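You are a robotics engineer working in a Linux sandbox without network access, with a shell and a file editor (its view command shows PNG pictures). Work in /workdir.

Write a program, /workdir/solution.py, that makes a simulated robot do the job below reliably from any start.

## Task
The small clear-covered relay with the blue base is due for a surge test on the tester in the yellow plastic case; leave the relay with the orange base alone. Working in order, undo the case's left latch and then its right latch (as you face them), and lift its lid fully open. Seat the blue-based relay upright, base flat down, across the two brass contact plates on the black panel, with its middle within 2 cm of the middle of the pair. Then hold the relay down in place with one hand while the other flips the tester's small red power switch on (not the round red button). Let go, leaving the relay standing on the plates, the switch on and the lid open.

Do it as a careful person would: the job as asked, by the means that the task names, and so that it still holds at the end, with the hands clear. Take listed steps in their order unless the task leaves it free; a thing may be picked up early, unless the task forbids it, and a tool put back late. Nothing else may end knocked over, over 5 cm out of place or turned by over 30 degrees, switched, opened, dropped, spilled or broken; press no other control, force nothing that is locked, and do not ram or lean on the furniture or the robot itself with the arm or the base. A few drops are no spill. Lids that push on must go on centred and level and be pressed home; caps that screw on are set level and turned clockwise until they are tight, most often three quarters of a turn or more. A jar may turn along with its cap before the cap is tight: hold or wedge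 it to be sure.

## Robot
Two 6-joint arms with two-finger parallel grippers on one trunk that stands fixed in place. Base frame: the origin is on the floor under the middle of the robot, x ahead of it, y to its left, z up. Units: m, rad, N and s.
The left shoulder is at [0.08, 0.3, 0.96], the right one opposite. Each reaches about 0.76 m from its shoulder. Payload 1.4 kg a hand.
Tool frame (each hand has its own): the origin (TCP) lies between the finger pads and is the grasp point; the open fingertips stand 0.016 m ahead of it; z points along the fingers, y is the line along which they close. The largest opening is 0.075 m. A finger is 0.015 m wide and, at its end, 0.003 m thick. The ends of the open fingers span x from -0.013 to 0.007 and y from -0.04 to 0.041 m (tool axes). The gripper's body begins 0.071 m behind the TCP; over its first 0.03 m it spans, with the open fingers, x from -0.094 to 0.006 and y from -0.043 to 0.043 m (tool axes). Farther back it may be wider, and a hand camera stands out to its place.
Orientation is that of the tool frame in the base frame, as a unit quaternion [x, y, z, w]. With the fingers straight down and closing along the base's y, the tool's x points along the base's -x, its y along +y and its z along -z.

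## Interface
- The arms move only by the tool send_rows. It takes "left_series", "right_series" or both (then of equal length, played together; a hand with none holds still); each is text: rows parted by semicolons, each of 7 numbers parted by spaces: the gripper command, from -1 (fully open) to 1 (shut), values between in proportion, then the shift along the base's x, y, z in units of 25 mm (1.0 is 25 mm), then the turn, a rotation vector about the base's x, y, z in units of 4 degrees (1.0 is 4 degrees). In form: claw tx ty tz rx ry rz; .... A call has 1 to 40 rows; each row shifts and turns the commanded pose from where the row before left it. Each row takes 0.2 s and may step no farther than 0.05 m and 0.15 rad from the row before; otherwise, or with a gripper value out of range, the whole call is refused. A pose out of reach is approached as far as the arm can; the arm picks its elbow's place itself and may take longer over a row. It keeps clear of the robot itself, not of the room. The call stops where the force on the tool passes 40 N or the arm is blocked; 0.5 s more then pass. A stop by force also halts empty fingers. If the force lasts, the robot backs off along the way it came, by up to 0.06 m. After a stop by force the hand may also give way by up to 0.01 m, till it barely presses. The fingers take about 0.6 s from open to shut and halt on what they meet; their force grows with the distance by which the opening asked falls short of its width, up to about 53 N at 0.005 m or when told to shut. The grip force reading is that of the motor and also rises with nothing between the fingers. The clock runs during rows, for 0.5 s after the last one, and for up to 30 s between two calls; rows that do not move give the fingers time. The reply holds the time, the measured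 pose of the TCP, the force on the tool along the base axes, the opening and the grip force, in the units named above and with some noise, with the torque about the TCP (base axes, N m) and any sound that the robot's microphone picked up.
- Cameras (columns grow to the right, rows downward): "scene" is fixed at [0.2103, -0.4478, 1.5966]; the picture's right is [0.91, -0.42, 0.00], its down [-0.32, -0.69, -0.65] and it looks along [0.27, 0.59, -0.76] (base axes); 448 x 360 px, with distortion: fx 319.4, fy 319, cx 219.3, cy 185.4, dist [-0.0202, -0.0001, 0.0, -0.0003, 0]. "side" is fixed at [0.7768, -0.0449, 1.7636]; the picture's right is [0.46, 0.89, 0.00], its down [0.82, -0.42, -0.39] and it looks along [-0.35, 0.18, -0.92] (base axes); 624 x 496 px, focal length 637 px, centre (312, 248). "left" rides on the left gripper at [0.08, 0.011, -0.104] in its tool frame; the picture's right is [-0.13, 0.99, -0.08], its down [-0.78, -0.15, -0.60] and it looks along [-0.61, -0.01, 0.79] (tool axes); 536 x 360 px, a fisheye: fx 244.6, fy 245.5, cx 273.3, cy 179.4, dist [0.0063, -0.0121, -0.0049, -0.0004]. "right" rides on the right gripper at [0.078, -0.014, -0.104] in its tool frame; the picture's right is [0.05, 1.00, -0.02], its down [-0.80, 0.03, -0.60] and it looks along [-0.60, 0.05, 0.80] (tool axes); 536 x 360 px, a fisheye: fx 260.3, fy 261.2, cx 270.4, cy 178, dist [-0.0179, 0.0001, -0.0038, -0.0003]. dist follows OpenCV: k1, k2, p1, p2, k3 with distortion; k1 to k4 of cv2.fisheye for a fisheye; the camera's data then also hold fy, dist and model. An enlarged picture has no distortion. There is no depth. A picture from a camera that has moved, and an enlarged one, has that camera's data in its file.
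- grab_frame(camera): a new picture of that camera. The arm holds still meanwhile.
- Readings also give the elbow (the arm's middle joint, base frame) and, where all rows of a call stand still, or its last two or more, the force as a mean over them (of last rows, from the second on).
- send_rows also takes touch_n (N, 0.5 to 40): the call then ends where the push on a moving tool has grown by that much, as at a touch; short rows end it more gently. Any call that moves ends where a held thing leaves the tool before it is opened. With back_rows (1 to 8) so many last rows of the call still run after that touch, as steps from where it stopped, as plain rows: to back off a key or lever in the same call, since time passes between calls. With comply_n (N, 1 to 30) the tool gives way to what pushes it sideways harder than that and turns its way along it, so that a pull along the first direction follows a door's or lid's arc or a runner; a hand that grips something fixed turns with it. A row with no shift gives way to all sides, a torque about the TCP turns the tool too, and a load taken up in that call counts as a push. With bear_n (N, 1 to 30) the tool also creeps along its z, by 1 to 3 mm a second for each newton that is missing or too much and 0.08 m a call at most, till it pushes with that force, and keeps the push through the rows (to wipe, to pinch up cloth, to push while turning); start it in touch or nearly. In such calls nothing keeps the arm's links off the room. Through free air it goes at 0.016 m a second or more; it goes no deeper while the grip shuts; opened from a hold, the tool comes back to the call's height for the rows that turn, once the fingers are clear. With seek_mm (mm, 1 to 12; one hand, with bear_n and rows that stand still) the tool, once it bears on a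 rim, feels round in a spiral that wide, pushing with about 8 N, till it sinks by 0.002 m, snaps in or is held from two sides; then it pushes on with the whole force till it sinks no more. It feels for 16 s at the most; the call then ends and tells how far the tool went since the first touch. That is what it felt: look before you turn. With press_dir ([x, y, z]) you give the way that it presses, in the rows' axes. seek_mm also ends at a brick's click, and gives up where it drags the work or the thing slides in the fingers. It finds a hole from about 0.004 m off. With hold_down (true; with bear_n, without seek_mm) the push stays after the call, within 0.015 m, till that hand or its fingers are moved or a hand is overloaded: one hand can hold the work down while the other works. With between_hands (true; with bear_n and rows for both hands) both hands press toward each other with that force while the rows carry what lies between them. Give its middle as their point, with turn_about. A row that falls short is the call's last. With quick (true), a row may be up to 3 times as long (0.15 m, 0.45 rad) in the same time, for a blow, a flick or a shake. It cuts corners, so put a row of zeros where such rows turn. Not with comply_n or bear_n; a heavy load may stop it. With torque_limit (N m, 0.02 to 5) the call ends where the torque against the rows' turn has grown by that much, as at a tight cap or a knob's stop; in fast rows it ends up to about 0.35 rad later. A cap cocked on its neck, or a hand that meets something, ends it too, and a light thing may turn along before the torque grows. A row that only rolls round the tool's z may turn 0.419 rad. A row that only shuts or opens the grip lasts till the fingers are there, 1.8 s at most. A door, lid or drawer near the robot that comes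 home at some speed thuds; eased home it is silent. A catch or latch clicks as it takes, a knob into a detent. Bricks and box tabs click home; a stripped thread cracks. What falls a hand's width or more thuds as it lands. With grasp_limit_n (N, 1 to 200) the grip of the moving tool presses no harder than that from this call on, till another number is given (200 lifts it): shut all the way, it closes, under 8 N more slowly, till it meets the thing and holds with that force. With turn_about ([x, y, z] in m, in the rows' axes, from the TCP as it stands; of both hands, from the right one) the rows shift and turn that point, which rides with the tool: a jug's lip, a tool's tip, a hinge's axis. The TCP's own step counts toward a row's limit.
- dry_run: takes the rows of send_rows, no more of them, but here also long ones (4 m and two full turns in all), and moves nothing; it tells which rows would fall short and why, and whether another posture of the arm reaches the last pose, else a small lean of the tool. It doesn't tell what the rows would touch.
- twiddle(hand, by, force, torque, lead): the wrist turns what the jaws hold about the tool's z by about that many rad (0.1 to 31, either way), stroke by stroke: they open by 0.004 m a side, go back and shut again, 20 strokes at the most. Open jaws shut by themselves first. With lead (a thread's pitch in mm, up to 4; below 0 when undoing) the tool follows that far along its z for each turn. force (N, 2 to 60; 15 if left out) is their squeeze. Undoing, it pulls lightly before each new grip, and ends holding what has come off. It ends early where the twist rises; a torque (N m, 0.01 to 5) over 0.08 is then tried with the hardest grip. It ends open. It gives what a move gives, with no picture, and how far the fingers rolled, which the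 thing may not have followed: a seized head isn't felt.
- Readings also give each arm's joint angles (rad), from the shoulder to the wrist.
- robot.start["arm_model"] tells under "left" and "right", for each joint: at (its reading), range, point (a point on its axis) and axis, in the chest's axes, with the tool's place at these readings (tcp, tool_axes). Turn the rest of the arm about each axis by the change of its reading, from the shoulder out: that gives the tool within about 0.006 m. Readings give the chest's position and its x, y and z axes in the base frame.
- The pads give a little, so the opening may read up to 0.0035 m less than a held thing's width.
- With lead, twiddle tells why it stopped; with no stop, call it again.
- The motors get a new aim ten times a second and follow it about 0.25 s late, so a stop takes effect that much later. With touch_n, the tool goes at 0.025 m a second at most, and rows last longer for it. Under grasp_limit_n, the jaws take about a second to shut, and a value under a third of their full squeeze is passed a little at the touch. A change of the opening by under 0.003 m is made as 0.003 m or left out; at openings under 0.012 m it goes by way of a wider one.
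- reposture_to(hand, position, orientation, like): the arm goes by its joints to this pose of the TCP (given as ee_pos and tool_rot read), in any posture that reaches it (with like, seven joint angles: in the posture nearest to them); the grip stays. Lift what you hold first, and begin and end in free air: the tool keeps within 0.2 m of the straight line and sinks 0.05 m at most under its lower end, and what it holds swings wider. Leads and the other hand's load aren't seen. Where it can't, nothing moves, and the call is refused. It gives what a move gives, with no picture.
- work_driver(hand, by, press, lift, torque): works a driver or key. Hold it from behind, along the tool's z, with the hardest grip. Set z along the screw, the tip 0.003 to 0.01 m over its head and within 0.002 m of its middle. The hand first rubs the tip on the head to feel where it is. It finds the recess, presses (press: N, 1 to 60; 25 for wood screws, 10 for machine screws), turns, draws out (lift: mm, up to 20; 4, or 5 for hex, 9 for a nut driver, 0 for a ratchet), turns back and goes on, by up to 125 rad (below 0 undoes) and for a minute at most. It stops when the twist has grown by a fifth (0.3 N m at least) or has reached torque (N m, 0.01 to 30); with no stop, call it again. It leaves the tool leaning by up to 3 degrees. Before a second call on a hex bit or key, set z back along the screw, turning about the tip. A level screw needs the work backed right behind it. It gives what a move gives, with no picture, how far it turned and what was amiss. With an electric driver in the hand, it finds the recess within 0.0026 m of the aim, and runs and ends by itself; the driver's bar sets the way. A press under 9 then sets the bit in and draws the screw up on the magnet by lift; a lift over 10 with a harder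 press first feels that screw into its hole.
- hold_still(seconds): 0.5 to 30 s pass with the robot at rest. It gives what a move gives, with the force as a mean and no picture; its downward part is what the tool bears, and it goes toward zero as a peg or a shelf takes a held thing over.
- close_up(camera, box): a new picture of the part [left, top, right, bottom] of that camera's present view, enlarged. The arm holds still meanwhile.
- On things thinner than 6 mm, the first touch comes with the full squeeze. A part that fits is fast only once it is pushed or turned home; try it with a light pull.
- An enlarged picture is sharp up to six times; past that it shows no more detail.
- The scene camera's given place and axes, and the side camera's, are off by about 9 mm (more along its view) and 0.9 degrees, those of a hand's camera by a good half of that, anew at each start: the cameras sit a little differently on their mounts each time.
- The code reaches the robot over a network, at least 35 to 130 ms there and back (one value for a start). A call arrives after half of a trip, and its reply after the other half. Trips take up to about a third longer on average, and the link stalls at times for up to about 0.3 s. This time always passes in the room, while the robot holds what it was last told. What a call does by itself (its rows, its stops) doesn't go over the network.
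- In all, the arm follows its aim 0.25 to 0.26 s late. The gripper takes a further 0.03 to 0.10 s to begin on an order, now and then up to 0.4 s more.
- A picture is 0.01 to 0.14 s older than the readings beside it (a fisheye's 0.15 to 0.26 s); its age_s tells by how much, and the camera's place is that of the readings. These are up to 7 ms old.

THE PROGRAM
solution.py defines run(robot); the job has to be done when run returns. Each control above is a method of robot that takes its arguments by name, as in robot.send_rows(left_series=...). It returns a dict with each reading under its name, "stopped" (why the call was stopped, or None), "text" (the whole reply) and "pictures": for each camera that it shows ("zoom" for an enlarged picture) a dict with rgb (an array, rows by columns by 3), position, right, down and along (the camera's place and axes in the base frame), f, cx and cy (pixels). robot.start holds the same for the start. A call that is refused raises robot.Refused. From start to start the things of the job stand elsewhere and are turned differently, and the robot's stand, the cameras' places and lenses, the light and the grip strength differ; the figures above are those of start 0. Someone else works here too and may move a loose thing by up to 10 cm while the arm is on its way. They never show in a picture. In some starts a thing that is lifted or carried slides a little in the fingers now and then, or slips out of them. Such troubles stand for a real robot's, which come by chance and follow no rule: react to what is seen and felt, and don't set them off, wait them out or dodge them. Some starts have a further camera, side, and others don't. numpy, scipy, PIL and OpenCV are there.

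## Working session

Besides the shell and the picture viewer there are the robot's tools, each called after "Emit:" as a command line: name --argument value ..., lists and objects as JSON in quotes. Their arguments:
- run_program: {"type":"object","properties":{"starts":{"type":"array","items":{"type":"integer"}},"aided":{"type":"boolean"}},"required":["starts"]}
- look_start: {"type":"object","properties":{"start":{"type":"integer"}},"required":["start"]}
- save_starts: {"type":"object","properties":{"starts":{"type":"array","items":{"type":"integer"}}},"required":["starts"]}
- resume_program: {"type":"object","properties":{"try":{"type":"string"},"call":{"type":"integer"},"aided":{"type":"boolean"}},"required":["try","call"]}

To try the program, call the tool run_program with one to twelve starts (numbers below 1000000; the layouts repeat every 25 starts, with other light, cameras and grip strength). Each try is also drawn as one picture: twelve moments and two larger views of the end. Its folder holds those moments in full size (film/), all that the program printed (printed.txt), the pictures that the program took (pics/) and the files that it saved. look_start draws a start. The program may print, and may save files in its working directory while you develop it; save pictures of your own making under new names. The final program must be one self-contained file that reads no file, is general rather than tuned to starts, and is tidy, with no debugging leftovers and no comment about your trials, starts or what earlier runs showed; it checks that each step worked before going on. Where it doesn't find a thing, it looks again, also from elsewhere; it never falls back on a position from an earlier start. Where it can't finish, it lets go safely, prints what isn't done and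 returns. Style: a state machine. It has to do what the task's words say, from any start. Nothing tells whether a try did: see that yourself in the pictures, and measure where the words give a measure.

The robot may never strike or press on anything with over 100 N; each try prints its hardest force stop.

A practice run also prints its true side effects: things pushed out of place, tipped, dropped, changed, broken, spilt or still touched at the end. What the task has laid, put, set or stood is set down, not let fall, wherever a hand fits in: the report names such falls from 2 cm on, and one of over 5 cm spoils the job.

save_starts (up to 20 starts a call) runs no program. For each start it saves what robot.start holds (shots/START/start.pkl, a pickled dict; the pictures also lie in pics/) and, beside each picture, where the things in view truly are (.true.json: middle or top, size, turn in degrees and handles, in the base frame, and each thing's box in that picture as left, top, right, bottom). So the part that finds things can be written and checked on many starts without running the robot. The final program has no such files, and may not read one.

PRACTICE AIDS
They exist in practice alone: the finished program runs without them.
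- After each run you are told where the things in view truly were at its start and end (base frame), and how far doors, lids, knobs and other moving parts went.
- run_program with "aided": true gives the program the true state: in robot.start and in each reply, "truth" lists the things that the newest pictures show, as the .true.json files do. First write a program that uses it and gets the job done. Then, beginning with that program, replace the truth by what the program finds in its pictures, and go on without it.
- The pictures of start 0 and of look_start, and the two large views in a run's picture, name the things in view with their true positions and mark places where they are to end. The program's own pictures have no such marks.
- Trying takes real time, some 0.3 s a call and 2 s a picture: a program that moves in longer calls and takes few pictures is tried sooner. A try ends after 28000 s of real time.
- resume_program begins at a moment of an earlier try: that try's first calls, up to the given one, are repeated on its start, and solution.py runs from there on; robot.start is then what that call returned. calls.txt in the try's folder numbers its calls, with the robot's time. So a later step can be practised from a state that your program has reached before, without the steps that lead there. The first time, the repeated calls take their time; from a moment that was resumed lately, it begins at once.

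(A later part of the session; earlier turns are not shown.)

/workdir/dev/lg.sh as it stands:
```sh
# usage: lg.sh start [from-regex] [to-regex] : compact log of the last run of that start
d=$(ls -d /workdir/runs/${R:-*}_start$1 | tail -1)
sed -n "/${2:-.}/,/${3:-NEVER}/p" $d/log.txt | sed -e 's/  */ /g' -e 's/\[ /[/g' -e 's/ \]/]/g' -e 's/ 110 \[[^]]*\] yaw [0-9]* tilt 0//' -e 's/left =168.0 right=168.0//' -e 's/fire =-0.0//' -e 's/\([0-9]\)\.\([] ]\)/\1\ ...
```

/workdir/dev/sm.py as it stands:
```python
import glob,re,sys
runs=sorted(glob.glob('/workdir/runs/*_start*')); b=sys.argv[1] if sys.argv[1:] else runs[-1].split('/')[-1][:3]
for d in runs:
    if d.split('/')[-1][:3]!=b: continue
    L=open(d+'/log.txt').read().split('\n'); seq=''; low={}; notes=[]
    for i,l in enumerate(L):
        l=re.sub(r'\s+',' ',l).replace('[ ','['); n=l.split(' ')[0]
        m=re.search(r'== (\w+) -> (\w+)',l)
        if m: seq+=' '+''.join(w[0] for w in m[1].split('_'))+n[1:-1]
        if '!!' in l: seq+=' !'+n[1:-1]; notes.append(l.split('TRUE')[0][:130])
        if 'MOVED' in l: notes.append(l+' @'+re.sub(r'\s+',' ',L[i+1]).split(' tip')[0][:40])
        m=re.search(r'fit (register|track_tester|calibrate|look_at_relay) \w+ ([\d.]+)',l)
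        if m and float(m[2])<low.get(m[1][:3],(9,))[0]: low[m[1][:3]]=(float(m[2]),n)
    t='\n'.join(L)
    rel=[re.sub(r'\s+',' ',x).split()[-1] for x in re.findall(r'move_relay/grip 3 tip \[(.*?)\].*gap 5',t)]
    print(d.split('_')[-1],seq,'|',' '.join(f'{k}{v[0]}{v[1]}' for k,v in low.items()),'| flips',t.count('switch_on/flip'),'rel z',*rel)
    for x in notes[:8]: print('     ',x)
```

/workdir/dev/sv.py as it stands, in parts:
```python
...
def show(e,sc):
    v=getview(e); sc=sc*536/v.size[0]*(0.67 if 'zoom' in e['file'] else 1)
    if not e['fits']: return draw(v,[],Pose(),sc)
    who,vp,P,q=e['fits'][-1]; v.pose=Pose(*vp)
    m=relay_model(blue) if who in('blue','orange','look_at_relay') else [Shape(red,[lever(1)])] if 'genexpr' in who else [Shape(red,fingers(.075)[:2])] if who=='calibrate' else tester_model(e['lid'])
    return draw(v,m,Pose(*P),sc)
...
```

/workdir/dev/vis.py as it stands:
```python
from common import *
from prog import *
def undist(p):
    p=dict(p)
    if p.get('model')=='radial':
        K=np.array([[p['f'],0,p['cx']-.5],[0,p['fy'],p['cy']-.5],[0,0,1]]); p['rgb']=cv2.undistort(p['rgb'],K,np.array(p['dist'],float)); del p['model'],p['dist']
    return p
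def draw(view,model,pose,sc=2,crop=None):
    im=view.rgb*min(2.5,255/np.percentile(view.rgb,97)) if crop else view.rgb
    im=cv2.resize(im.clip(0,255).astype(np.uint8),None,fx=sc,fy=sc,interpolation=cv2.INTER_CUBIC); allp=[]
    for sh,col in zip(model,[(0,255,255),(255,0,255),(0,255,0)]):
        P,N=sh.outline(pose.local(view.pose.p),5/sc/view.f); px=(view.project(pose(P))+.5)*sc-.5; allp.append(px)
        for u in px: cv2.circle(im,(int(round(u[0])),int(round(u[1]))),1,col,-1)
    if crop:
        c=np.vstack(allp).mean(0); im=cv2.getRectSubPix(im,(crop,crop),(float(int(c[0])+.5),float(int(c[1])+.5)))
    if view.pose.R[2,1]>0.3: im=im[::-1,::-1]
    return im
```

Emit:
run_program --starts '[117,102,103,105,108,111]' --aided true

```text
start 117: the program ran to its end; ended at 386 s after 176 calls; force stops 0; side effects: none; picture: runs/031_start117/film.png
truly, at the start (base frame, m): surge counter tester left latch middle [0.445, -0.026, 0.853], turned to 0.0 degrees (shut 0.0, open 168.0); surge counter tester right latch middle [0.564, -0.184, 0.853], turned to 0.0 degrees (shut 0.0, open 168.0); surge counter tester lid middle [0.603, -0.031, 0.879], turned to -0.0 degrees (shut 0.0, open 105.0); 24 volt relay middle [0.441, -0.249, 0.776], turned 17.0 degrees; 110 volt relay middle [0.505, -0.337, 0.776], turned -141.0 degrees; deep black case left latch middle [0.523, -0.503, 0.968], turned to 0.0 degrees (shut 0.0, open 168.0); deep black case left handle middle [0.647, -0.352, 0.851], turned to -0.0 degrees (shut 0.0, open 90.0); surge counter tester middle [0.586, -0.044, 0.797], turned -53.0 degrees; deep black case middle [0.742, -0.575, 0.855], turned -67.0 degrees
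truly, at the end (base frame, m): surge counter tester left latch middle [0.45, -0.006, 0.778], turned to 168.0 degrees (shut 0.0, open 168.0); surge counter tester right latch middle [0.563, -0.168, 0.778], turned to 168.0 degrees (shut 0.0, open 168.0); surge counter tester lid middle [0.754, 0.085, 0.949], turned to 105.0 degrees (shut 0.0, open 105.0); 24 volt relay middle [0.656, -0.072, 0.86], turned -72.0 degrees; counter tester contact pad top [0.655, -0.075, 0.831], turned -55.0 degrees; surge counter tester power switch middle [0.523, 0.046, 0.843], turned to -18.0 degrees (shut -18.0, open 18.0); surge counter tester fire button middle [0.552, -0.006, 0.835], slid to -0.0 (shut 0.0, open 0.004); deep black case left latch middle [0.523, -0.503, 0.968], turned to 0.0 degrees (shut 0.0, open 168.0); 110 volt relay middle [0.505, -0.337, 0.776], turned -141.0 degrees
truly, parts that move: surge counter tester left latch turns from 0 (shut) to 168 (open) degrees: 0 at the start, 0 to 168 on the way, 168 at the end; surge counter tester right latch turns from 0 (shut) to 168 (open) degrees: 0 at the start, 0 to 168 on the way, 168 at the end; surge counter tester lid turns from 0 (shut) to 105 (open) degrees: -0 at the start, -0 to 105 on the way, 105 at the end; deep black case left latch turns from 0 (shut) to 168 (open) degrees: 0 at the start, 0 to 0 on the way, 0 at the end; deep black case left handle turns from 0 (shut) to 90 (open) degrees: -0 at the start, -0 to -0 on the way, -0 at the end; deep black case lid turns from 0 (shut) to 100 (open) degrees: -0 at the start, -0 to -0 on the way, -0 at the end; surge counter tester power switch turns from -18 (shut) to 18 (open) degrees: -18 at the start, -18 to -18 on the way, -18 at the end; surge counter tester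 fire button slides from 0 (shut) to 4 (open) mm: -0 at the start, -0 to -0 on the way, -0 at the end
Setback in seating the relay on the plates: practice drop.
Setback in seating the relay on the plates: the relay isn't where it was.
aborted
calls 177 cpu 126

start 102: the program ran to its end; ended at 418 s after 181 calls; force stops 0; side effects: relay a tipped; picture: runs/031_start102/film.png
truly, at the start (base frame, m): surge counter tester left latch middle [0.488, 0.073, 0.851], turned to 0.0 degrees (shut 0.0, open 168.0); surge counter tester right latch middle [0.61, -0.083, 0.851], turned to 0.0 degrees (shut 0.0, open 168.0); surge counter tester lid middle [0.646, 0.071, 0.877], turned to -0.0 degrees (shut 0.0, open 105.0); 24 volt relay middle [0.4, -0.076, 0.774], turned -115.0 degrees; 110 volt relay middle [0.518, -0.223, 0.774], turned -141.0 degrees; deep black case left latch middle [0.534, -0.389, 0.966], turned to 0.0 degrees (shut 0.0, open 168.0); surge counter tester middle [0.629, 0.057, 0.795], turned -52.0 degrees; deep black case left handle middle [0.66, -0.24, 0.849], turned to -0.0 degrees (shut 0.0, open 90.0)
truly, at the end (base frame, m): surge counter tester left latch middle [0.445, 0.054, 0.778], turned to 154.5 degrees (shut 0.0, open 168.0); surge counter tester right latch middle [0.565, -0.103, 0.778], turned to 153.6 degrees (shut 0.0, open 168.0); surge counter tester lid middle [0.752, 0.164, 0.947], turned to 105.0 degrees (shut 0.0, open 105.0); 24 volt relay middle [0.472, -0.166, 0.763], turned -131.0 degrees; counter tester contact pad top [0.66, -0.001, 0.829], turned -53.0 degrees; surge counter tester power switch middle [0.523, 0.115, 0.84], turned to -18.0 degrees (shut -18.0, open 18.0); 110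 volt relay middle [0.518, -0.223, 0.774], turned -141.0 degrees; deep black case left handle middle [0.66, -0.24, 0.849], turned to -0.0 degrees (shut 0.0, open 90.0); deep black case left latch middle [0.534, -0.389, 0.966], turned to 0.0 degrees (shut 0.0, open 168.0); surge counter tester fire button middle [0.554, 0.063, 0.832], slid to -0.0 (shut 0.0, open 0.004); surge counter tester middle [0.597, 0.046, 0.795], turned -53.0 degrees; deep black case middle [0.753, -0.463, 0.852], turned -67.0 degrees
truly, parts that move: surge counter tester left latch turns from 0 (shut) to 168 (open) degrees: 0 at the start, 0 to 168 on the way, 154.5 at the end; surge counter tester right latch turns from 0 (shut) to 168 (open) degrees: 0 at the start, 0 to 168 on the way, 153.6 at the end; surge counter tester lid turns from 0 (shut) to 105 (open) degrees: -0 at the start, -0 to 105 on the way, 105 at the end; deep black case left latch turns from 0 (shut) to 168 (open) degrees: 0 at the start, 0 to 0 on the way, 0 at the end; deep black case left handle turns from 0 (shut) to 90 (open) degrees: -0 at the start, -0 to -0 on the way, -0 at the end; deep black case lid turns from 0 (shut) to 100 (open) degrees: -0 at the start, -0 to -0 on the way, -0 at the end; surge counter tester power switch turns from -18 (shut) to 18 (open) degrees: -18 at the start, -18 to -18 on the way, -18 at the end; surge counter tester fire button slides from 0 (shut) to 4 (open) mm: -0 at the start, -0 to -0 on the way, -0 at the end
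Setback in seating the relay on the plates: practice drop.
Setback in seating the relay on the plates: the relay isn't where it was.
Setback in setting the relay aside: the right hand doesn't see the tester where it was.
Setback in setting the relay aside: the right hand doesn't see the tester where it was.
Setback in setting the relay aside: the relay isn't where it was.
Setback in setting the relay aside: the relay isn't where it was.
Setback in setting the relay aside: the relay isn't where it was.
aborted
calls 182 cpu 146

start 103: the program ran to its end; ended at 431 s after 274 calls; force stops 0; side effects: relay a tipped; relay a on the floor; picture: runs/031_start103/film.png
truly, at the start (base frame, m): surge counter tester left latch middle [0.541, -0.26, 0.863], turned to 0.0 degrees (shut 0.0, open 168.0); surge counter tester right latch middle [0.473, -0.446, 0.863], turned to 0.0 degrees (shut 0.0, open 168.0); surge counter tester lid middle [0.623, -0.395, 0.889], turned to -0.0 degrees (shut 0.0, open 105.0); 24 volt relay middle [0.38, -0.335, 0.786], turned -100.0 degrees; surge counter tester middle [0.602, -0.388, 0.807], turned -110.0 degrees; flat black case right latch middle [0.658, 0.348, 0.881], turned to 0.0 degrees (shut 0.0, open 168.0); 110 volt relay middle [0.369, -0.552, 0.786], turned 180.0 degrees; deep black case left handle middle [0.469, -0.654, 0.861], turned to -0.0 degrees (shut 0.0, open 90.0); flat black case handle middle [0.689, 0.53, 0.798], turned to -0.0 degrees (shut 0.0, open 90.0)
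truly, at the end (base frame, m): surge counter tester left latch middle [0.538, -0.259, 0.788], turned to 168.0 degrees (shut 0.0, open 168.0); surge counter tester right latch middle [0.47, -0.445, 0.788], turned to 168.0 degrees (shut 0.0, open 168.0); surge counter tester lid middle [0.787, -0.455, 0.959], turned to 105.0 degrees (shut 0.0, open 105.0); 24 volt relay middle [0.252, -0.336, 0.025], turned 28.0 degrees; counter tester contact pad top [0.599, -0.466, 0.841], turned -110.0 degrees; surge counter tester power switch middle [0.622, -0.289, 0.853], turned to -18.0 degrees (shut -18.0, open 18.0); deep black case left latch middle [0.277, -0.693, 0.978], turned to 0.0 degrees (shut 0.0, open 168.0); 110 volt relay middle [0.369, -0.552, 0.786], turned 180.0 degrees; surge counter tester fire button middle [0.596, -0.343, 0.845], slid to -0.0 (shut 0.0, open 0.004); deep black case left handle middle [0.469, -0.654, 0.861], turned to -0.0 degrees (shut 0.0, open 90.0); surge counter tester middle [0.604, -0.388, 0.807], turned -110.0 degrees
truly, parts that move: surge counter tester left latch turns from 0 (shut) to 168 (open) degrees: 0 at the start, 0 to 168 on the way, 168 at the end; surge counter tester right latch turns from 0 (shut) to 168 (open) degrees: 0 at the start, 0 to 168 on the way, 168 at the end; surge counter tester lid turns from 0 (shut) to 105 (open) degrees: -0 at the start, -0 to 105 on the way, 105 at the end; flat black case right latch turns from 0 (shut) to 168 (open) degrees: 0 at the start, 0 to 0 on the way, 0 at the end; deep black case left handle turns from 0 (shut) to 90 (open) degrees: -0 at the start, -0 to -0 on the way, -0 at the end; flat black case handle turns from 0 (shut) to 90 (open) degrees: -0 at the start, -0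 to -0 on the way, -0 at the end; deep black case left latch turns from 0 (shut) to 168 (open) degrees: 0 at the start, 0 to 0 on the way, 0 at the end; deep black case lid turns from 0 (shut) to 100 (open) degrees: -0 at the start, -0 to -0 on the way, -0 at the end
Setback in seating the relay on the plates: practice drop.
Setback in seating the relay on the plates: the relay with the blue base isn't in sight.
Setback in seating the relay on the plates: the relay with the blue base isn't in sight.
Setback in seating the relay on the plates: the left arm was stopped: row 5 (row 5: the arm would meet the robot's body; short by 0.014 m and 0.0 rad).
Setback in seating the relay on the plates: the relay with the blue base isn't in sight.
Setback in seating the relay on the plates: the relay with the blue base isn't in sight.
Setback in seating the relay on the plates: the relay with the blue base isn't in sight.
aborted
calls 275 cpu 72

start 105: the program ran to its end; ended at 263 s after 123 calls; force stops 0; side effects: none; picture: runs/031_start105/film.png
truly, at the start (base frame, m): surge counter tester left latch middle [0.511, 0.152, 0.863], turned to 0.0 degrees (shut 0.0, open 168.0); surge counter tester right latch middle [0.614, -0.017, 0.863], turned to 0.0 degrees (shut 0.0, open 168.0); surge counter tester lid middle [0.668, 0.132, 0.889], turned to -0.0 degrees (shut 0.0, open 105.0); 24 volt relay middle [0.517, -0.171, 0.786], turned 98.0 degrees; deep black case left latch middle [0.653, -0.313, 0.978], turned to 0.0 degrees (shut 0.0, open 168.0); 110 volt relay middle [0.61, -0.153, 0.786], turned -132.0 degrees; surge counter tester middle [0.649, 0.12, 0.807], turned -59.0 degrees; deep black case left handle middle [0.753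, -0.146, 0.861], turned to -0.0 degrees (shut 0.0, open 90.0)
truly, at the end (base frame, m): surge counter tester left latch middle [0.476, 0.157, 0.787], turned to 168.0 degrees (shut 0.0, open 168.0); surge counter tester right latch middle [0.559, -0.023, 0.791], turned to 150.4 degrees (shut 0.0, open 168.0); surge counter tester lid middle [0.788, 0.211, 0.958], turned to 105.0 degrees (shut 0.0, open 105.0); 24 volt relay middle [0.674, 0.062, 0.87], turned 160.0 degrees; counter tester contact pad top [0.671, 0.064, 0.841], turned -62.0 degrees; surge counter tester power switch middle [0.555, 0.2, 0.852], turned to -18.0 degrees (shut -18.0, open 18.0); surge counter tester fire button middle [0.577, 0.144, 0.844], slid to -0.0 (shut 0.0, open 0.004); deep black case left latch middle [0.653, -0.313, 0.978], turned to 0.0 degrees (shut 0.0, open 168.0); 110 volt relay middle [0.61, -0.153, 0.786], turned -132.0 degrees
truly, parts that move: surge counter tester left latch turns from 0 (shut) to 168 (open) degrees: 0 at the start, 0 to 168 on the way, 168 at the end; surge counter tester right latch turns from 0 (shut) to 168 (open) degrees: 0 at the start, 0 to 163.4 on the way, 150.4 at the end; surge counter tester lid turns from 0 (shut) to 105 (open) degrees: -0 at the start, -0 to 105 on the way, 105 at the end; deep black case left latch turns from 0 (shut) to 168 (open) degrees: 0 at the start, 0 to 0 on the way, 0 at the end; deep black case left handle turns from 0 (shut) to 90 (open) degrees: -0 at the start, -0 to -0 on the way, -0 at the end; deep black case lid turns from 0 (shut) to 100 (open) degrees: -0 at the start, -0 to -0 on the way, -0 at the end; surge counter tester power switch turns from -18 (shut) to 18 (open) degrees: -18 at the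 start, -18 to -18 on the way, -18 at the end; surge counter tester fire button slides from 0 (shut) to 4 (open) mm: -0 at the start, -0 to -0 on the way, -0 at the end
Setback in seating the relay on the plates: practice drop.
aborted
calls 124 cpu 73

start 108: the program ran to its end; ended at 283 s after 128 calls; force stops 0; side effects: none; picture: runs/031_start108/film.png
truly, at the start (base frame, m): surge counter tester left latch middle [0.445, 0.121, 0.853], turned to 0.0 degrees (shut 0.0, open 168.0); surge counter tester right latch middle [0.558, -0.042, 0.853], turned to 0.0 degrees (shut 0.0, open 168.0); surge counter tester lid middle [0.603, 0.11, 0.879], turned to -0.0 degrees (shut 0.0, open 105.0); 24 volt relay middle [0.4, -0.048, 0.776], turned -90.0 degrees; 110 volt relay middle [0.533, -0.198, 0.776], turned -132.0 degrees; deep black case left latch middle [0.576, -0.36, 0.968], turned to 0.0 degrees (shut 0.0, open 168.0); surge counter tester middle [0.585, 0.098, 0.797], turned -55.0 degrees; deep black case left handle middle [0.676, -0.193, 0.851], turned to -0.0 degrees (shut 0.0, open 90.0); deep black case middle [0.803, -0.399, 0.855], turned -58.0 degrees; deep black case lid middle [0.803, -0.399, 1.015], turned to -0.0 degrees (shut 0.0, open 100.0)
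truly, at the end (base frame, m): surge counter tester left latch middle [0.445, 0.122, 0.778], turned to 168.0 degrees (shut 0.0, open 168.0); surge counter tester right latch middle [0.556, -0.042, 0.778], turned to 168.0 degrees (shut 0.0, open 168.0); surge counter tester lid middle [0.749, 0.21, 0.949], turned to 105.0 degrees (shut 0.0, open 105.0); 24 volt relay middle [0.652, 0.05, 0.86], turned -120.0 degrees; counter tester contact pad top [0.649, 0.05, 0.831], turned -56.0 degrees; surge counter tester power switch middle [0.518, 0.173, 0.843], turned to -18.0 degrees (shut -18.0, open 18.0); deep black case left latch middle [0.576, -0.36, 0.968], turned to 0.0 degrees (shut 0.0, open 168.0); surge counter tester fire button middle [0.547, 0.12, 0.835], slid to -0.0 (shut 0.0, open 0.004); 110 volt relay middle [0.533, -0.198, 0.776], turned -132.0 degrees; surge counter tester middle [0.589, 0.1, 0.797], turned -56.0 degrees
truly, parts that move: surge counter tester left latch turns from 0 (shut) to 168 (open) degrees: 0 at the start, 0 to 168 on the way, 168 at the end; surge counter tester right latch turns from 0 (shut) to 168 (open) degrees: 0 at the start, 0 to 168 on the way, 168 at the end; surge counter tester lid turns from 0 (shut) to 105 (open) degrees: -0 at the start, -0 to 105 on the way, 105 at the end; deep black case left latch turns from 0 (shut) to 168 (open) degrees: 0 at the start, 0 to 0 on the way, 0 at the end; deep black case left handle turns from 0 (shut) to 90 (open) degrees: -0 at the start, -0 to -0 on the way, -0 at the end; deep black case lid turns from 0 (shut) to 100 (open) degrees: -0 at the start, -0 to -0 on the way, -0 at the end; flat black case right latch turns from 0 (shut) to 168 (open) degrees: 0 at the start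, 0 to 0 on the way, 0 at the end; surge counter tester power switch turns from -18 (shut) to 18 (open) degrees: -18 at the start, -18 to -18 on the way, -18 at the end
Setback in seating the relay on the plates: practice drop.
aborted
calls 129 cpu 86

start 111: the program ran to its end; ended at 369 s after 164 calls; force stops 0; side effects: none; picture: runs/031_start111/film.png
truly, at the start (base frame, m): surge counter tester left latch middle [0.462, -0.277, 0.865], turned to 0.0 degrees (shut 0.0, open 168.0); surge counter tester right latch middle [0.428, -0.473, 0.865], turned to 0.0 degrees (shut 0.0, open 168.0); surge counter tester lid middle [0.567, -0.396, 0.891], turned to -0.0 degrees (shut 0.0, open 105.0); 24 volt relay middle [0.328, -0.508, 0.788], turned -19.0 degrees; 110 volt relay middle [0.328, -0.596, 0.788], turned -174.0 degrees; flat black case right latch middle [0.587, 0.417, 0.883], turned to 0.0 degrees (shut 0.0, open 168.0); deep black case left latch middle [0.253, -0.745, 0.98], turned to 0.0 degrees (shut 0.0, open 168.0); deep black case left handle middle [0.439, -0.686, 0.863], turned to -0.0 degrees (shut 0.0, open 90.0); flat black case handle middle [0.598, 0.601, 0.8], turned to -0.0 degrees (shut 0.0, open 90.0); surge counter tester middle [0.545, -0.392, 0.809], turned -100.0 degrees
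truly, at the end (base frame, m): surge counter tester left latch middle [0.501, -0.273, 0.79], turned to 168.0 degrees (shut 0.0, open 168.0); surge counter tester right latch middle [0.462, -0.467, 0.79], turned to 168.0 degrees (shut 0.0, open 168.0); surge counter tester lid middle [0.777, -0.429, 0.961], turned to 105.0 degrees (shut 0.0, open 105.0); 24 volt relay middle [0.594, -0.466, 0.872], turned 49.0 degrees; counter tester contact pad top [0.593, -0.469, 0.843], turned -101.0 degrees; surge counter tester power switch middle [0.589, -0.29, 0.855], turned to -18.0 degrees (shut -18.0, open 18.0); surge counter tester fire button middle [0.571, -0.347, 0.847], slid to -0.0 (shut 0.0, open 0.004); 110 volt relay middle [0.328, -0.596, 0.788], turned -174.0 degrees; deep black case left latch middle [0.253, -0.745, 0.98], turned to 0.0 degrees (shut 0.0, open 168.0); surge counter tester middle [0.586, -0.391, 0.809], turned -101.0 degrees; deep black case left handle middle [0.439, -0.686, 0.863], turned to -0.0 degrees (shut 0.0, open 90.0); flat black case right latch middle [0.587, 0.417, 0.883], turned to 0.0 degrees (shut 0.0, open 168.0)
truly, parts that move: surge counter tester left latch turns from 0 (shut) to 168 (open) degrees: 0 at the start, 0 to 168 on the way, 168 at the end; surge counter tester right latch turns from 0 (shut) to 168 (open) degrees: 0 at the start, 0 to 168 on the way, 168 at the end; surge counter tester lid turns from 0 (shut) to 105 (open) degrees: -0 at the start, -0 to 105 on the way, 105 at the end; flat black case right latch turns from 0 (shut) to 168 (open) degrees: 0 at the start, 0 to 0 on the way, 0 at the end; deep black case left latch turns from 0 (shut) to 168 (open) degrees: 0 at the start, 0 to 0 on the way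, 0 at the end; deep black case left handle turns from 0 (shut) to 90 (open) degrees: -0 at the start, -0 to -0 on the way, -0 at the end; flat black case handle turns from 0 (shut) to 90 (open) degrees: -0 at the start, -0 to -0 on the way, -0 at the end; surge counter tester power switch turns from -18 (shut) to 18 (open) degrees: -18 at the start, -18 to -18 on the way, -18 at the end
Setback in seating the relay on the plates: practice drop.
aborted
calls 165 cpu 114
```

```bash
cd /workdir/dev; python3 sm.py | cut -c1-170; R=031 sh lg.sh 102 'practice drop' | grep -v 'feel/nudge\|slide_tester\|let_go\|travel/travel\|track_tester' | cut -c1-150 | head -90
```

```text
start102  S17 LL31 RL46 OL63 SR64 BN79 !93 !106 SR119 !123 !130 MR147 !154 !167 !182 | cal0.52[13] reg0.17[130] tra0.88[18] loo0.43[83] | flips 0 rel z
      [89] MOVED relay [-33.1 -209.6 29. ] tilt 1 @[89] r grip/_dropping 3
      [93] !! SETBACK practice drop 
      [106] !! SETBACK the relay isn't where it was 
      [123] !! SETBACK the right hand doesn't see the tester where it was 
      [130] !! SETBACK the right hand doesn't see the tester where it was 
      [154] !! SETBACK the relay isn't where it was 
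      [167] !! SETBACK the relay isn't where it was 
      [182] !! SETBACK the relay isn't where it was 
start103  S16 LL30 RL45 OL63 !77 !112 !145 !174 !209 !242 !275 | cal0.45[9] reg0.78[49] tra0.85[32] loo0.69[66] | flips 0 rel z
      [77] !! SETBACK practice drop 
      [112] !! SETBACK the relay with the blue base isn't in sight 
      [145] !! SETBACK the relay with the blue base isn't in sight 
      [174] !! SETBACK the left arm was stopped: row 5 (row 5: the arm would meet the robot's body; short by 0.014 m and 0.0 rad) 
      [209] !! SETBACK the relay with the blue base isn't in sight 
      [242] !! SETBACK the relay with the blue base isn't in sight 
      [275] !! SETBACK the relay with the blue base isn't in sight 
start105  S17 LL31 RL46 OL65 SR66 BN79 !92 SR123 | cal0.51[9] reg0.62[46] tra0.88[66] loo0.66[83] | flips 0 rel z
      [88] MOVED relay [211.5 -244.3 29. ] tilt 0 @[88] l grip/_dropping 3
      [92] !! SETBACK practice drop 
start108  S17 LL31 RL46 OL63 !75 SR100 SR128 | cal0.39[13] reg0.68[31] tra0.82[18] loo0.57[87] | flips 0 rel z
      [75] !! SETBACK practice drop 
      [89] MOVED relay [-81. -219.4 17. ] tilt 91 @[89] l grip/_dropping 3
start111  S19 LL34 RL50 OL69 !84 SR98 MR112 MR136 SR164 | cal0.55[9] reg0.75[147] tra0.85[70] loo0.53[164] | flips 0 rel z
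      [71] MOVED relay [99.2 -246.3 28. ] tilt 0 @[71] r travel/_dropping 9
      [72] MOVED relay [85.3 -253.8 28. ] tilt 0 @[72] fit spot right 0.16 moved [-5. 8.6 
      [84] !! SETBACK practice drop 
start117  S17 LL31 RL47 OL49 BN61 OL78 !90 !103 SR113 MR127 MR152 SR176 | cal0.49[9] reg0.73[52] tra0.82[18] loo0.49[156] | flips 0 rel z
      [90] !! SETBACK practice drop 
      [103] !! SETBACK the relay isn't where it was 
[93] !! SETBACK practice drop TRUE case [586.6 27.6 745] -51.5 left =154.5 right=153.6 lid=105.0 24 [80.1 -210.2 18] yaw 10 tilt 91 power=-18.0 
[94] l relax/_dropping 1 tip [-320.4 -116.5 337] h-58 t25 y-148 F [0.7 -0.6 1.5] gap 0.0 
[95] r relax/_dropping 1 tip [-9 -131.2 192.5] h11 t50 y-80 F [0.6 2.8 1.4] gap 0.0 
[96] r nudge/_dropping 4 tip [-3.5 -156.1 221.3] h11 t49 y-81 F [0.4 4.8 -1.1] gap 0.0 
[97] r travel/_dropping 9 tip [-25 -362.6 331.7] h-8 t25 y-99 F [0.5 2.4 1.1] gap 0.0 
[99] r travel/_dropping 8 tip [53.8 -349.8 141.8] h-34 t1 y-111 F [-0.7 -0.1 1.8] gap 75.0 
[100] find_relay right blue 0.12 [107.6 -147.2 29.8] h-90 t180 y98
[100] find_relay right blue 0.57 [108.2 -206.4 13.7] h-176 t90 y4
[101] r travel/_dropping 8 tip [-25.4 -364.6 334.5] h-9 t25 y-99 F [2.1 2.1 2.9] gap 75.0 
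[102] r travel/_dropping 14 tip [78.3 -205.1 79.1] h-85 t40 y-176 F [-0.2 -0.2 1.2] gap 72.0 
[103] fit spot right 0.10 moved [19.2 13.4 16.3] [0 0 -8.2]
[103] find_relay right blue 0.11 [58.4 -150.5 29.9] h-90 t180 y107
[103] find_relay right blue 0.45 [73.8 -186.2 7.9] h-184 t90 y-4
[103] fit look_at_relay right 0.50 moved [1 -1.1 -1.3] [0 0 -0.7]
[103] fit look_at_relay right 0.63 moved [1.2 -1.6 -2] [7 -4.4 7.1]
[103] fit look_at_relay right 0.60 moved [1.1 -1.6 -2] [6.7 -4.2 6.9]
[103] fit look_at_relay right 0.65 moved [1.1 -1.6 -2] [6.6 -4.3 7]
[103] corr r [5.9 10.4 13.4] offset [23.5 6.7 -11.5] skew [7.4 2.5 4.2]
[103] relay [75.7 -186.2 18] h-177 t90 y3 TRUE case [586.6 27.6 745] -51.5 left =154.5 right=153.6 lid=105.0 24 [80.1 -210.2 18] yaw 10 tilt 91 power=
[104] r travel/_dropping 19 tip [78 -220.7 72.6] h2 t50 y-87 F [-0.3 -0.3 2.6] gap 56.9 
[105] fit spot right 0.26 moved [-8.7 4.6 14.1] [0 0 18.9]
[106] fit spot right 0.17 moved [-7.6 12 7.3] [0 0 4.9]
[106] !! SETBACK the relay isn't where it was TRUE case [586.6 27.6 745] -51.5 left =154.5 right=153.6 lid=105.0 24 [80.1 -210.2 18] yaw 10 tilt 91 po
[107] l relax/_dropping 1 tip [-320.9 -115.5 337.2] h-58 t25 y-148 F [1.6 -1.1 2] gap 0.0 
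[108] r relax/_dropping 1 tip [77.2 -220 72.7] h2 t50 y-87 F [-0.7 -1.4 0.7] gap 56.9 
[109] r nudge/_dropping 4 tip [79.6 -243.7 108.2] h2 t50 y-87 F [2.1 4.8 -2] gap 56.9 
[110] r travel/_dropping 10 tip [-24.2 -362.9 332] h-8 t25 y-99 F [0.6 1.2 -0.8] gap 56.9 
[112] r travel/_dropping 8 tip [46.3 -366.9 120.4] h-21 t11 y-111 F [0.7 1 2.7] gap 75.0 
[113] find_relay right blue 0.03 [116.4 -128.5 27.4] h-90 t180 y75
[113] find_relay right blue 0.24 [114.9 -177.4 19.1] h-170 t90 y10
[114] r travel/_dropping 9 tip [-37.9 -134.1 176.1] h-20 t20 y-111 F [-0.1 -7.2 -2.5] gap 75.0 
[115] find_relay right blue 0.18 [114 -133.6 30.1] h-90 t180 y100
[115] find_relay right blue 0.65 [92 -182 27.4] h-174 t90 y6
[116] r travel/_dropping 10 tip [-25.1 -362.2 335.7] h-10 t25 y-99 F [-1.6 1.5 2.4] gap 75.0 
[117] r travel/_dropping 10 tip [92.9 -208 98.1] h5 t20 y-84 F [-4.9 -7.3 0.3] gap 46.0 
[118] fit spot right 0.53 moved [9.5 -4.3 -6.3] [0 0 2.6]
[118] find_relay right blue 0.33 [86 -106.4 29.5] h-90 t180 y108
[118] find_relay right blue 0.29 [96.1 -149.1 26] h-166 t0 y14
[119] fit spot right 0.72 moved [6.8 -6.5 -2.4] [-0 0 3.4]
[119] fit look_at_relay right 0.73 moved [0.3 0.2 -0.4] [-0 -0 0]
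[119] fit look_at_relay right 0.73 moved [0.4 0.1 -0.4] [-0.1 -0.7 0.1]
[119] fit look_at_relay right 0.73 moved [0.4 0.1 -0.4] [-0.1 -0.7 0.1]
[119] fit look_at_relay right 0.73 moved [0.4 0.1 -0.3] [-0.1 -0.7 0.2]
[119] corr r [1 -0.1 -6.3] offset [24.5 6.6 -17.8] skew [6.9 2.9 4.4]
[119] relay [101.5 -180.1 18] h-171 t90 y9 TRUE case [586.6 27.6 745] -51.5 left =154.5 right=153.6 lid=105.0 24 [80.1 -210.2 18] yaw 10 tilt 91 power
[119] == SEAT_RELAY -> MAKE_ROOM cpu 91 t 265 TRUE case [586.6 27.6 745] -51.5 left =154.5 right=153.6 lid=105.0 24 [80.1 -210.2 18] yaw 10 tilt 91 po
[120] r travel/_dropping 11 tip [-24.2 -362.4 336.5] h-9 t25 y-99 F [0.8 1.2 0.9] gap 46.0 
[122] r travel/_dropping 17 tip [-0.2 -181.7 110.9] h-0 t41 y-0 F [1.7 -2.3 2.7] gap 34.2 
[123] fit register right 0.18 moved [-3.2 21 -9.9] [0.6 0 0.7]
[123] !! SETBACK the right hand doesn't see the tester where it was TRUE case [586.6 27.6 745] -51.5 left =154.5 right=153.6 lid=105.0 24 [80.1 -210.2
[124] l relax/_dropping 1 tip [-321.6 -114.5 337.1] h-58 t25 y-148 F [2.8 -0.4 1.5] gap 0.0 
[125] r relax/_dropping 1 tip [-0.5 -181.6 111.2] h0 t41 y-0 F [-0.8 -1.5 0.1] gap 34.2 
[126] r nudge/_dropping 4 tip [-1.5 -202.7 148.4] h0 t40 y-1 F [-0.4 2.4 -1.5] gap 34.2 
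[127] r travel/_dropping 17 tip [-24.6 -363.4 333.3] h-9 t25 y-99 F [0.8 0.7 -2.6] gap 34.2 
[129] r travel/_dropping 17 tip [1.3 -180.9 111.7] h-0 t41 y-1 F [0.6 2.6 2.5] gap 34.2 
[130] fit register right 0.17 moved [-2 18.1 -8.4] [0.7 0 1.2]
[130] !! SETBACK the right hand doesn't see the tester where it was TRUE case [586.6 27.6 745] -51.5 left =154.5 right=153.6 lid=105.0 24 [80.1 -210.2
[131] l relax/_dropping 1 tip [-322.4 -113.5 337.2] h-58 t25 y-148 F [1.7 0.4 1.2] gap 0.0 
[132] r relax/_dropping 1 tip [1.7 -181.2 111.6] h-0 t40 y-1 F [0.7 -2.3 1.3] gap 34.2 
[133] r nudge/_dropping 4 tip [0.8 -202.3 148.3] h0 t40 y-1 F [0.2 2.2 -3.5] gap 34.2 
[134] r travel/_dropping 17 tip [-23.8 -363.5 332.1] h-10 t25 y-98 F [-0.8 1.2 -0.3] gap 34.2 
[136] r travel/_dropping 15 tip [-0.4 -181.1 110.7] h-1 t41 y-180 F [-0.6 -0.2 3.6] gap 34.2 
[137] fit register right 0.82 moved [7.6 18.5 3.5] [0.7 2.2 1.9]
[137] corr r [-16.5 -11.6 -8.3] offset [7.9 -5 -26.1] skew [5.7 0.2 4.5]
[138] r reach/_dropping 5 tip [1.3 -154.2 73.2] h-1 t40 y180 F [-0.8 -4.6 1.9] gap 34.2 
[139] r settle/_dropping 1 tip [0.3 -154.6 71.3] h-1 t40 y180 F [-0.1 -3.3 1] gap 34.2 
[140] r nudge/_dropping 3 tip [-2 -140.8 51.8] h0 t39 y-180 F [-0.4 -3.1 1.7] gap 34.2 
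[141] r grip/_dropping 3 tip [-1.8 -139.4 53.2] h0 t40 y-180 F [-0.4 -3.2 0.6] gap 15.8 
[145] r relax/_dropping 2 tip [-14.7 -98 53.7] h1 t39 y180 F [0.5 -2.3 1.3] gap 15.8 
[146] r grip/_dropping 3 tip [-14.7 -97.9 53.6] h1 t39 y180 F [0.9 -2 0.5] gap 33.8 
[147] r nudge/_dropping 6 tip [-16.2 -138.3 104.8] h1 t38 y179 F [-0.9 5 -1.9] gap 33.8 
[147] == MAKE_ROOM -> MAKE_ROOM cpu 104 t 328 TRUE case [614 58.7 745] -52.8 left =154.5 right=153.6 lid=105.0 24 [93 -249 18] yaw 12 tilt 91 power=-1
[148] r travel/_dropping 15 tip [-12.4 -404.4 331.7] h-9 t24 y-100 F [1.1 -2 -5.5] gap 33.8 
[150] r travel/_dropping 18 tip [95.8 -220.6 80] h-80 t40 y-172 F [0.7 2.7 1.4] gap 71.8 
[151] fit spot right 0.59 moved [-33 7.3 -12.4] [0 0 -5.7]
[151] fit look_at_relay right 0.66 moved [-0.1 0.1 0.1] [-0 -0 0]
[151] fit look_at_relay right 0.80 moved [0.4 0.2 -0.1] [1.7 -1.8 2.2]
[151] fit look_at_relay right 0.80 moved [0.4 0.3 -0.2] [1.7 -1.7 2.3]
[151] fit look_at_relay right 0.81 moved [0.4 0.2 -0.2] [1.7 -1.7 2.3]
[151] corr r [2.6 2.6 11.6] offset [10.5 -2.5 -14.5] skew [7.5 0.4 2.9]
[151] relay [88.5 -243.1 18] h-174 t90 y6 TRUE case [614 58.7 745] -52.8 left =154.5 right=153.6 lid=105.0 24 [93 -249 18] yaw 12 tilt 91 power=-18.0 
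[152] r travel/_dropping 16 tip [91.5 -274.7 69.6] h6 t39 y-85 F [1.4 2.8 0.2] gap 55.9 
[153] fit spot right 0.10 moved [-6.7 13.8 19.6] [0 0 4]
[154] fit spot right 0.23 moved [15.7 -15 12.7] [0 0 4.4]
[154] !! SETBACK the relay isn't where it was TRUE case [614 58.7 745] -52.8 left =154.5 right=153.6 lid=105.0 24 [93 -249 18] yaw 12 tilt 91 power=-1
[155] l relax/_dropping 1 tip [-310.1 -154 337.1] h-58 t25 y-148 F [2 0.3 0.6] gap 0.0 
[156] r relax/_dropping 1 tip [90.3 -274.4 68.5] h6 t39 y-85 F [-2.6 -4.2 1] gap 55.9 
[157] r nudge/_dropping 4 tip [92.9 -294.8 106.7] h6 t39 y-85 F [0.9 2.6 -1.5] gap 55.9 
[158] r travel/_dropping 10 tip [-11.3 -404.6 332.8] h-9 t25 y-99 F [-1.2 -1.5 -4.4] gap 55.9 
[160] r travel/_dropping 8 tip [59.6 -349.1 143.1] h0 t1 y-108 F [-1.1 0.2 1.4] gap 74.8 
```

```bash
cd /workdir/dev; sed -i "s/if who in('blue','orange','look_at_relay')/if who in('blue','orange','look_at_relay','spot')/" sv.py; python3 sv.py 102 4 0.75 100 103 105 106 113 118 123 153 154 117:99 117:102 117:103
```

```text
(no output)
```

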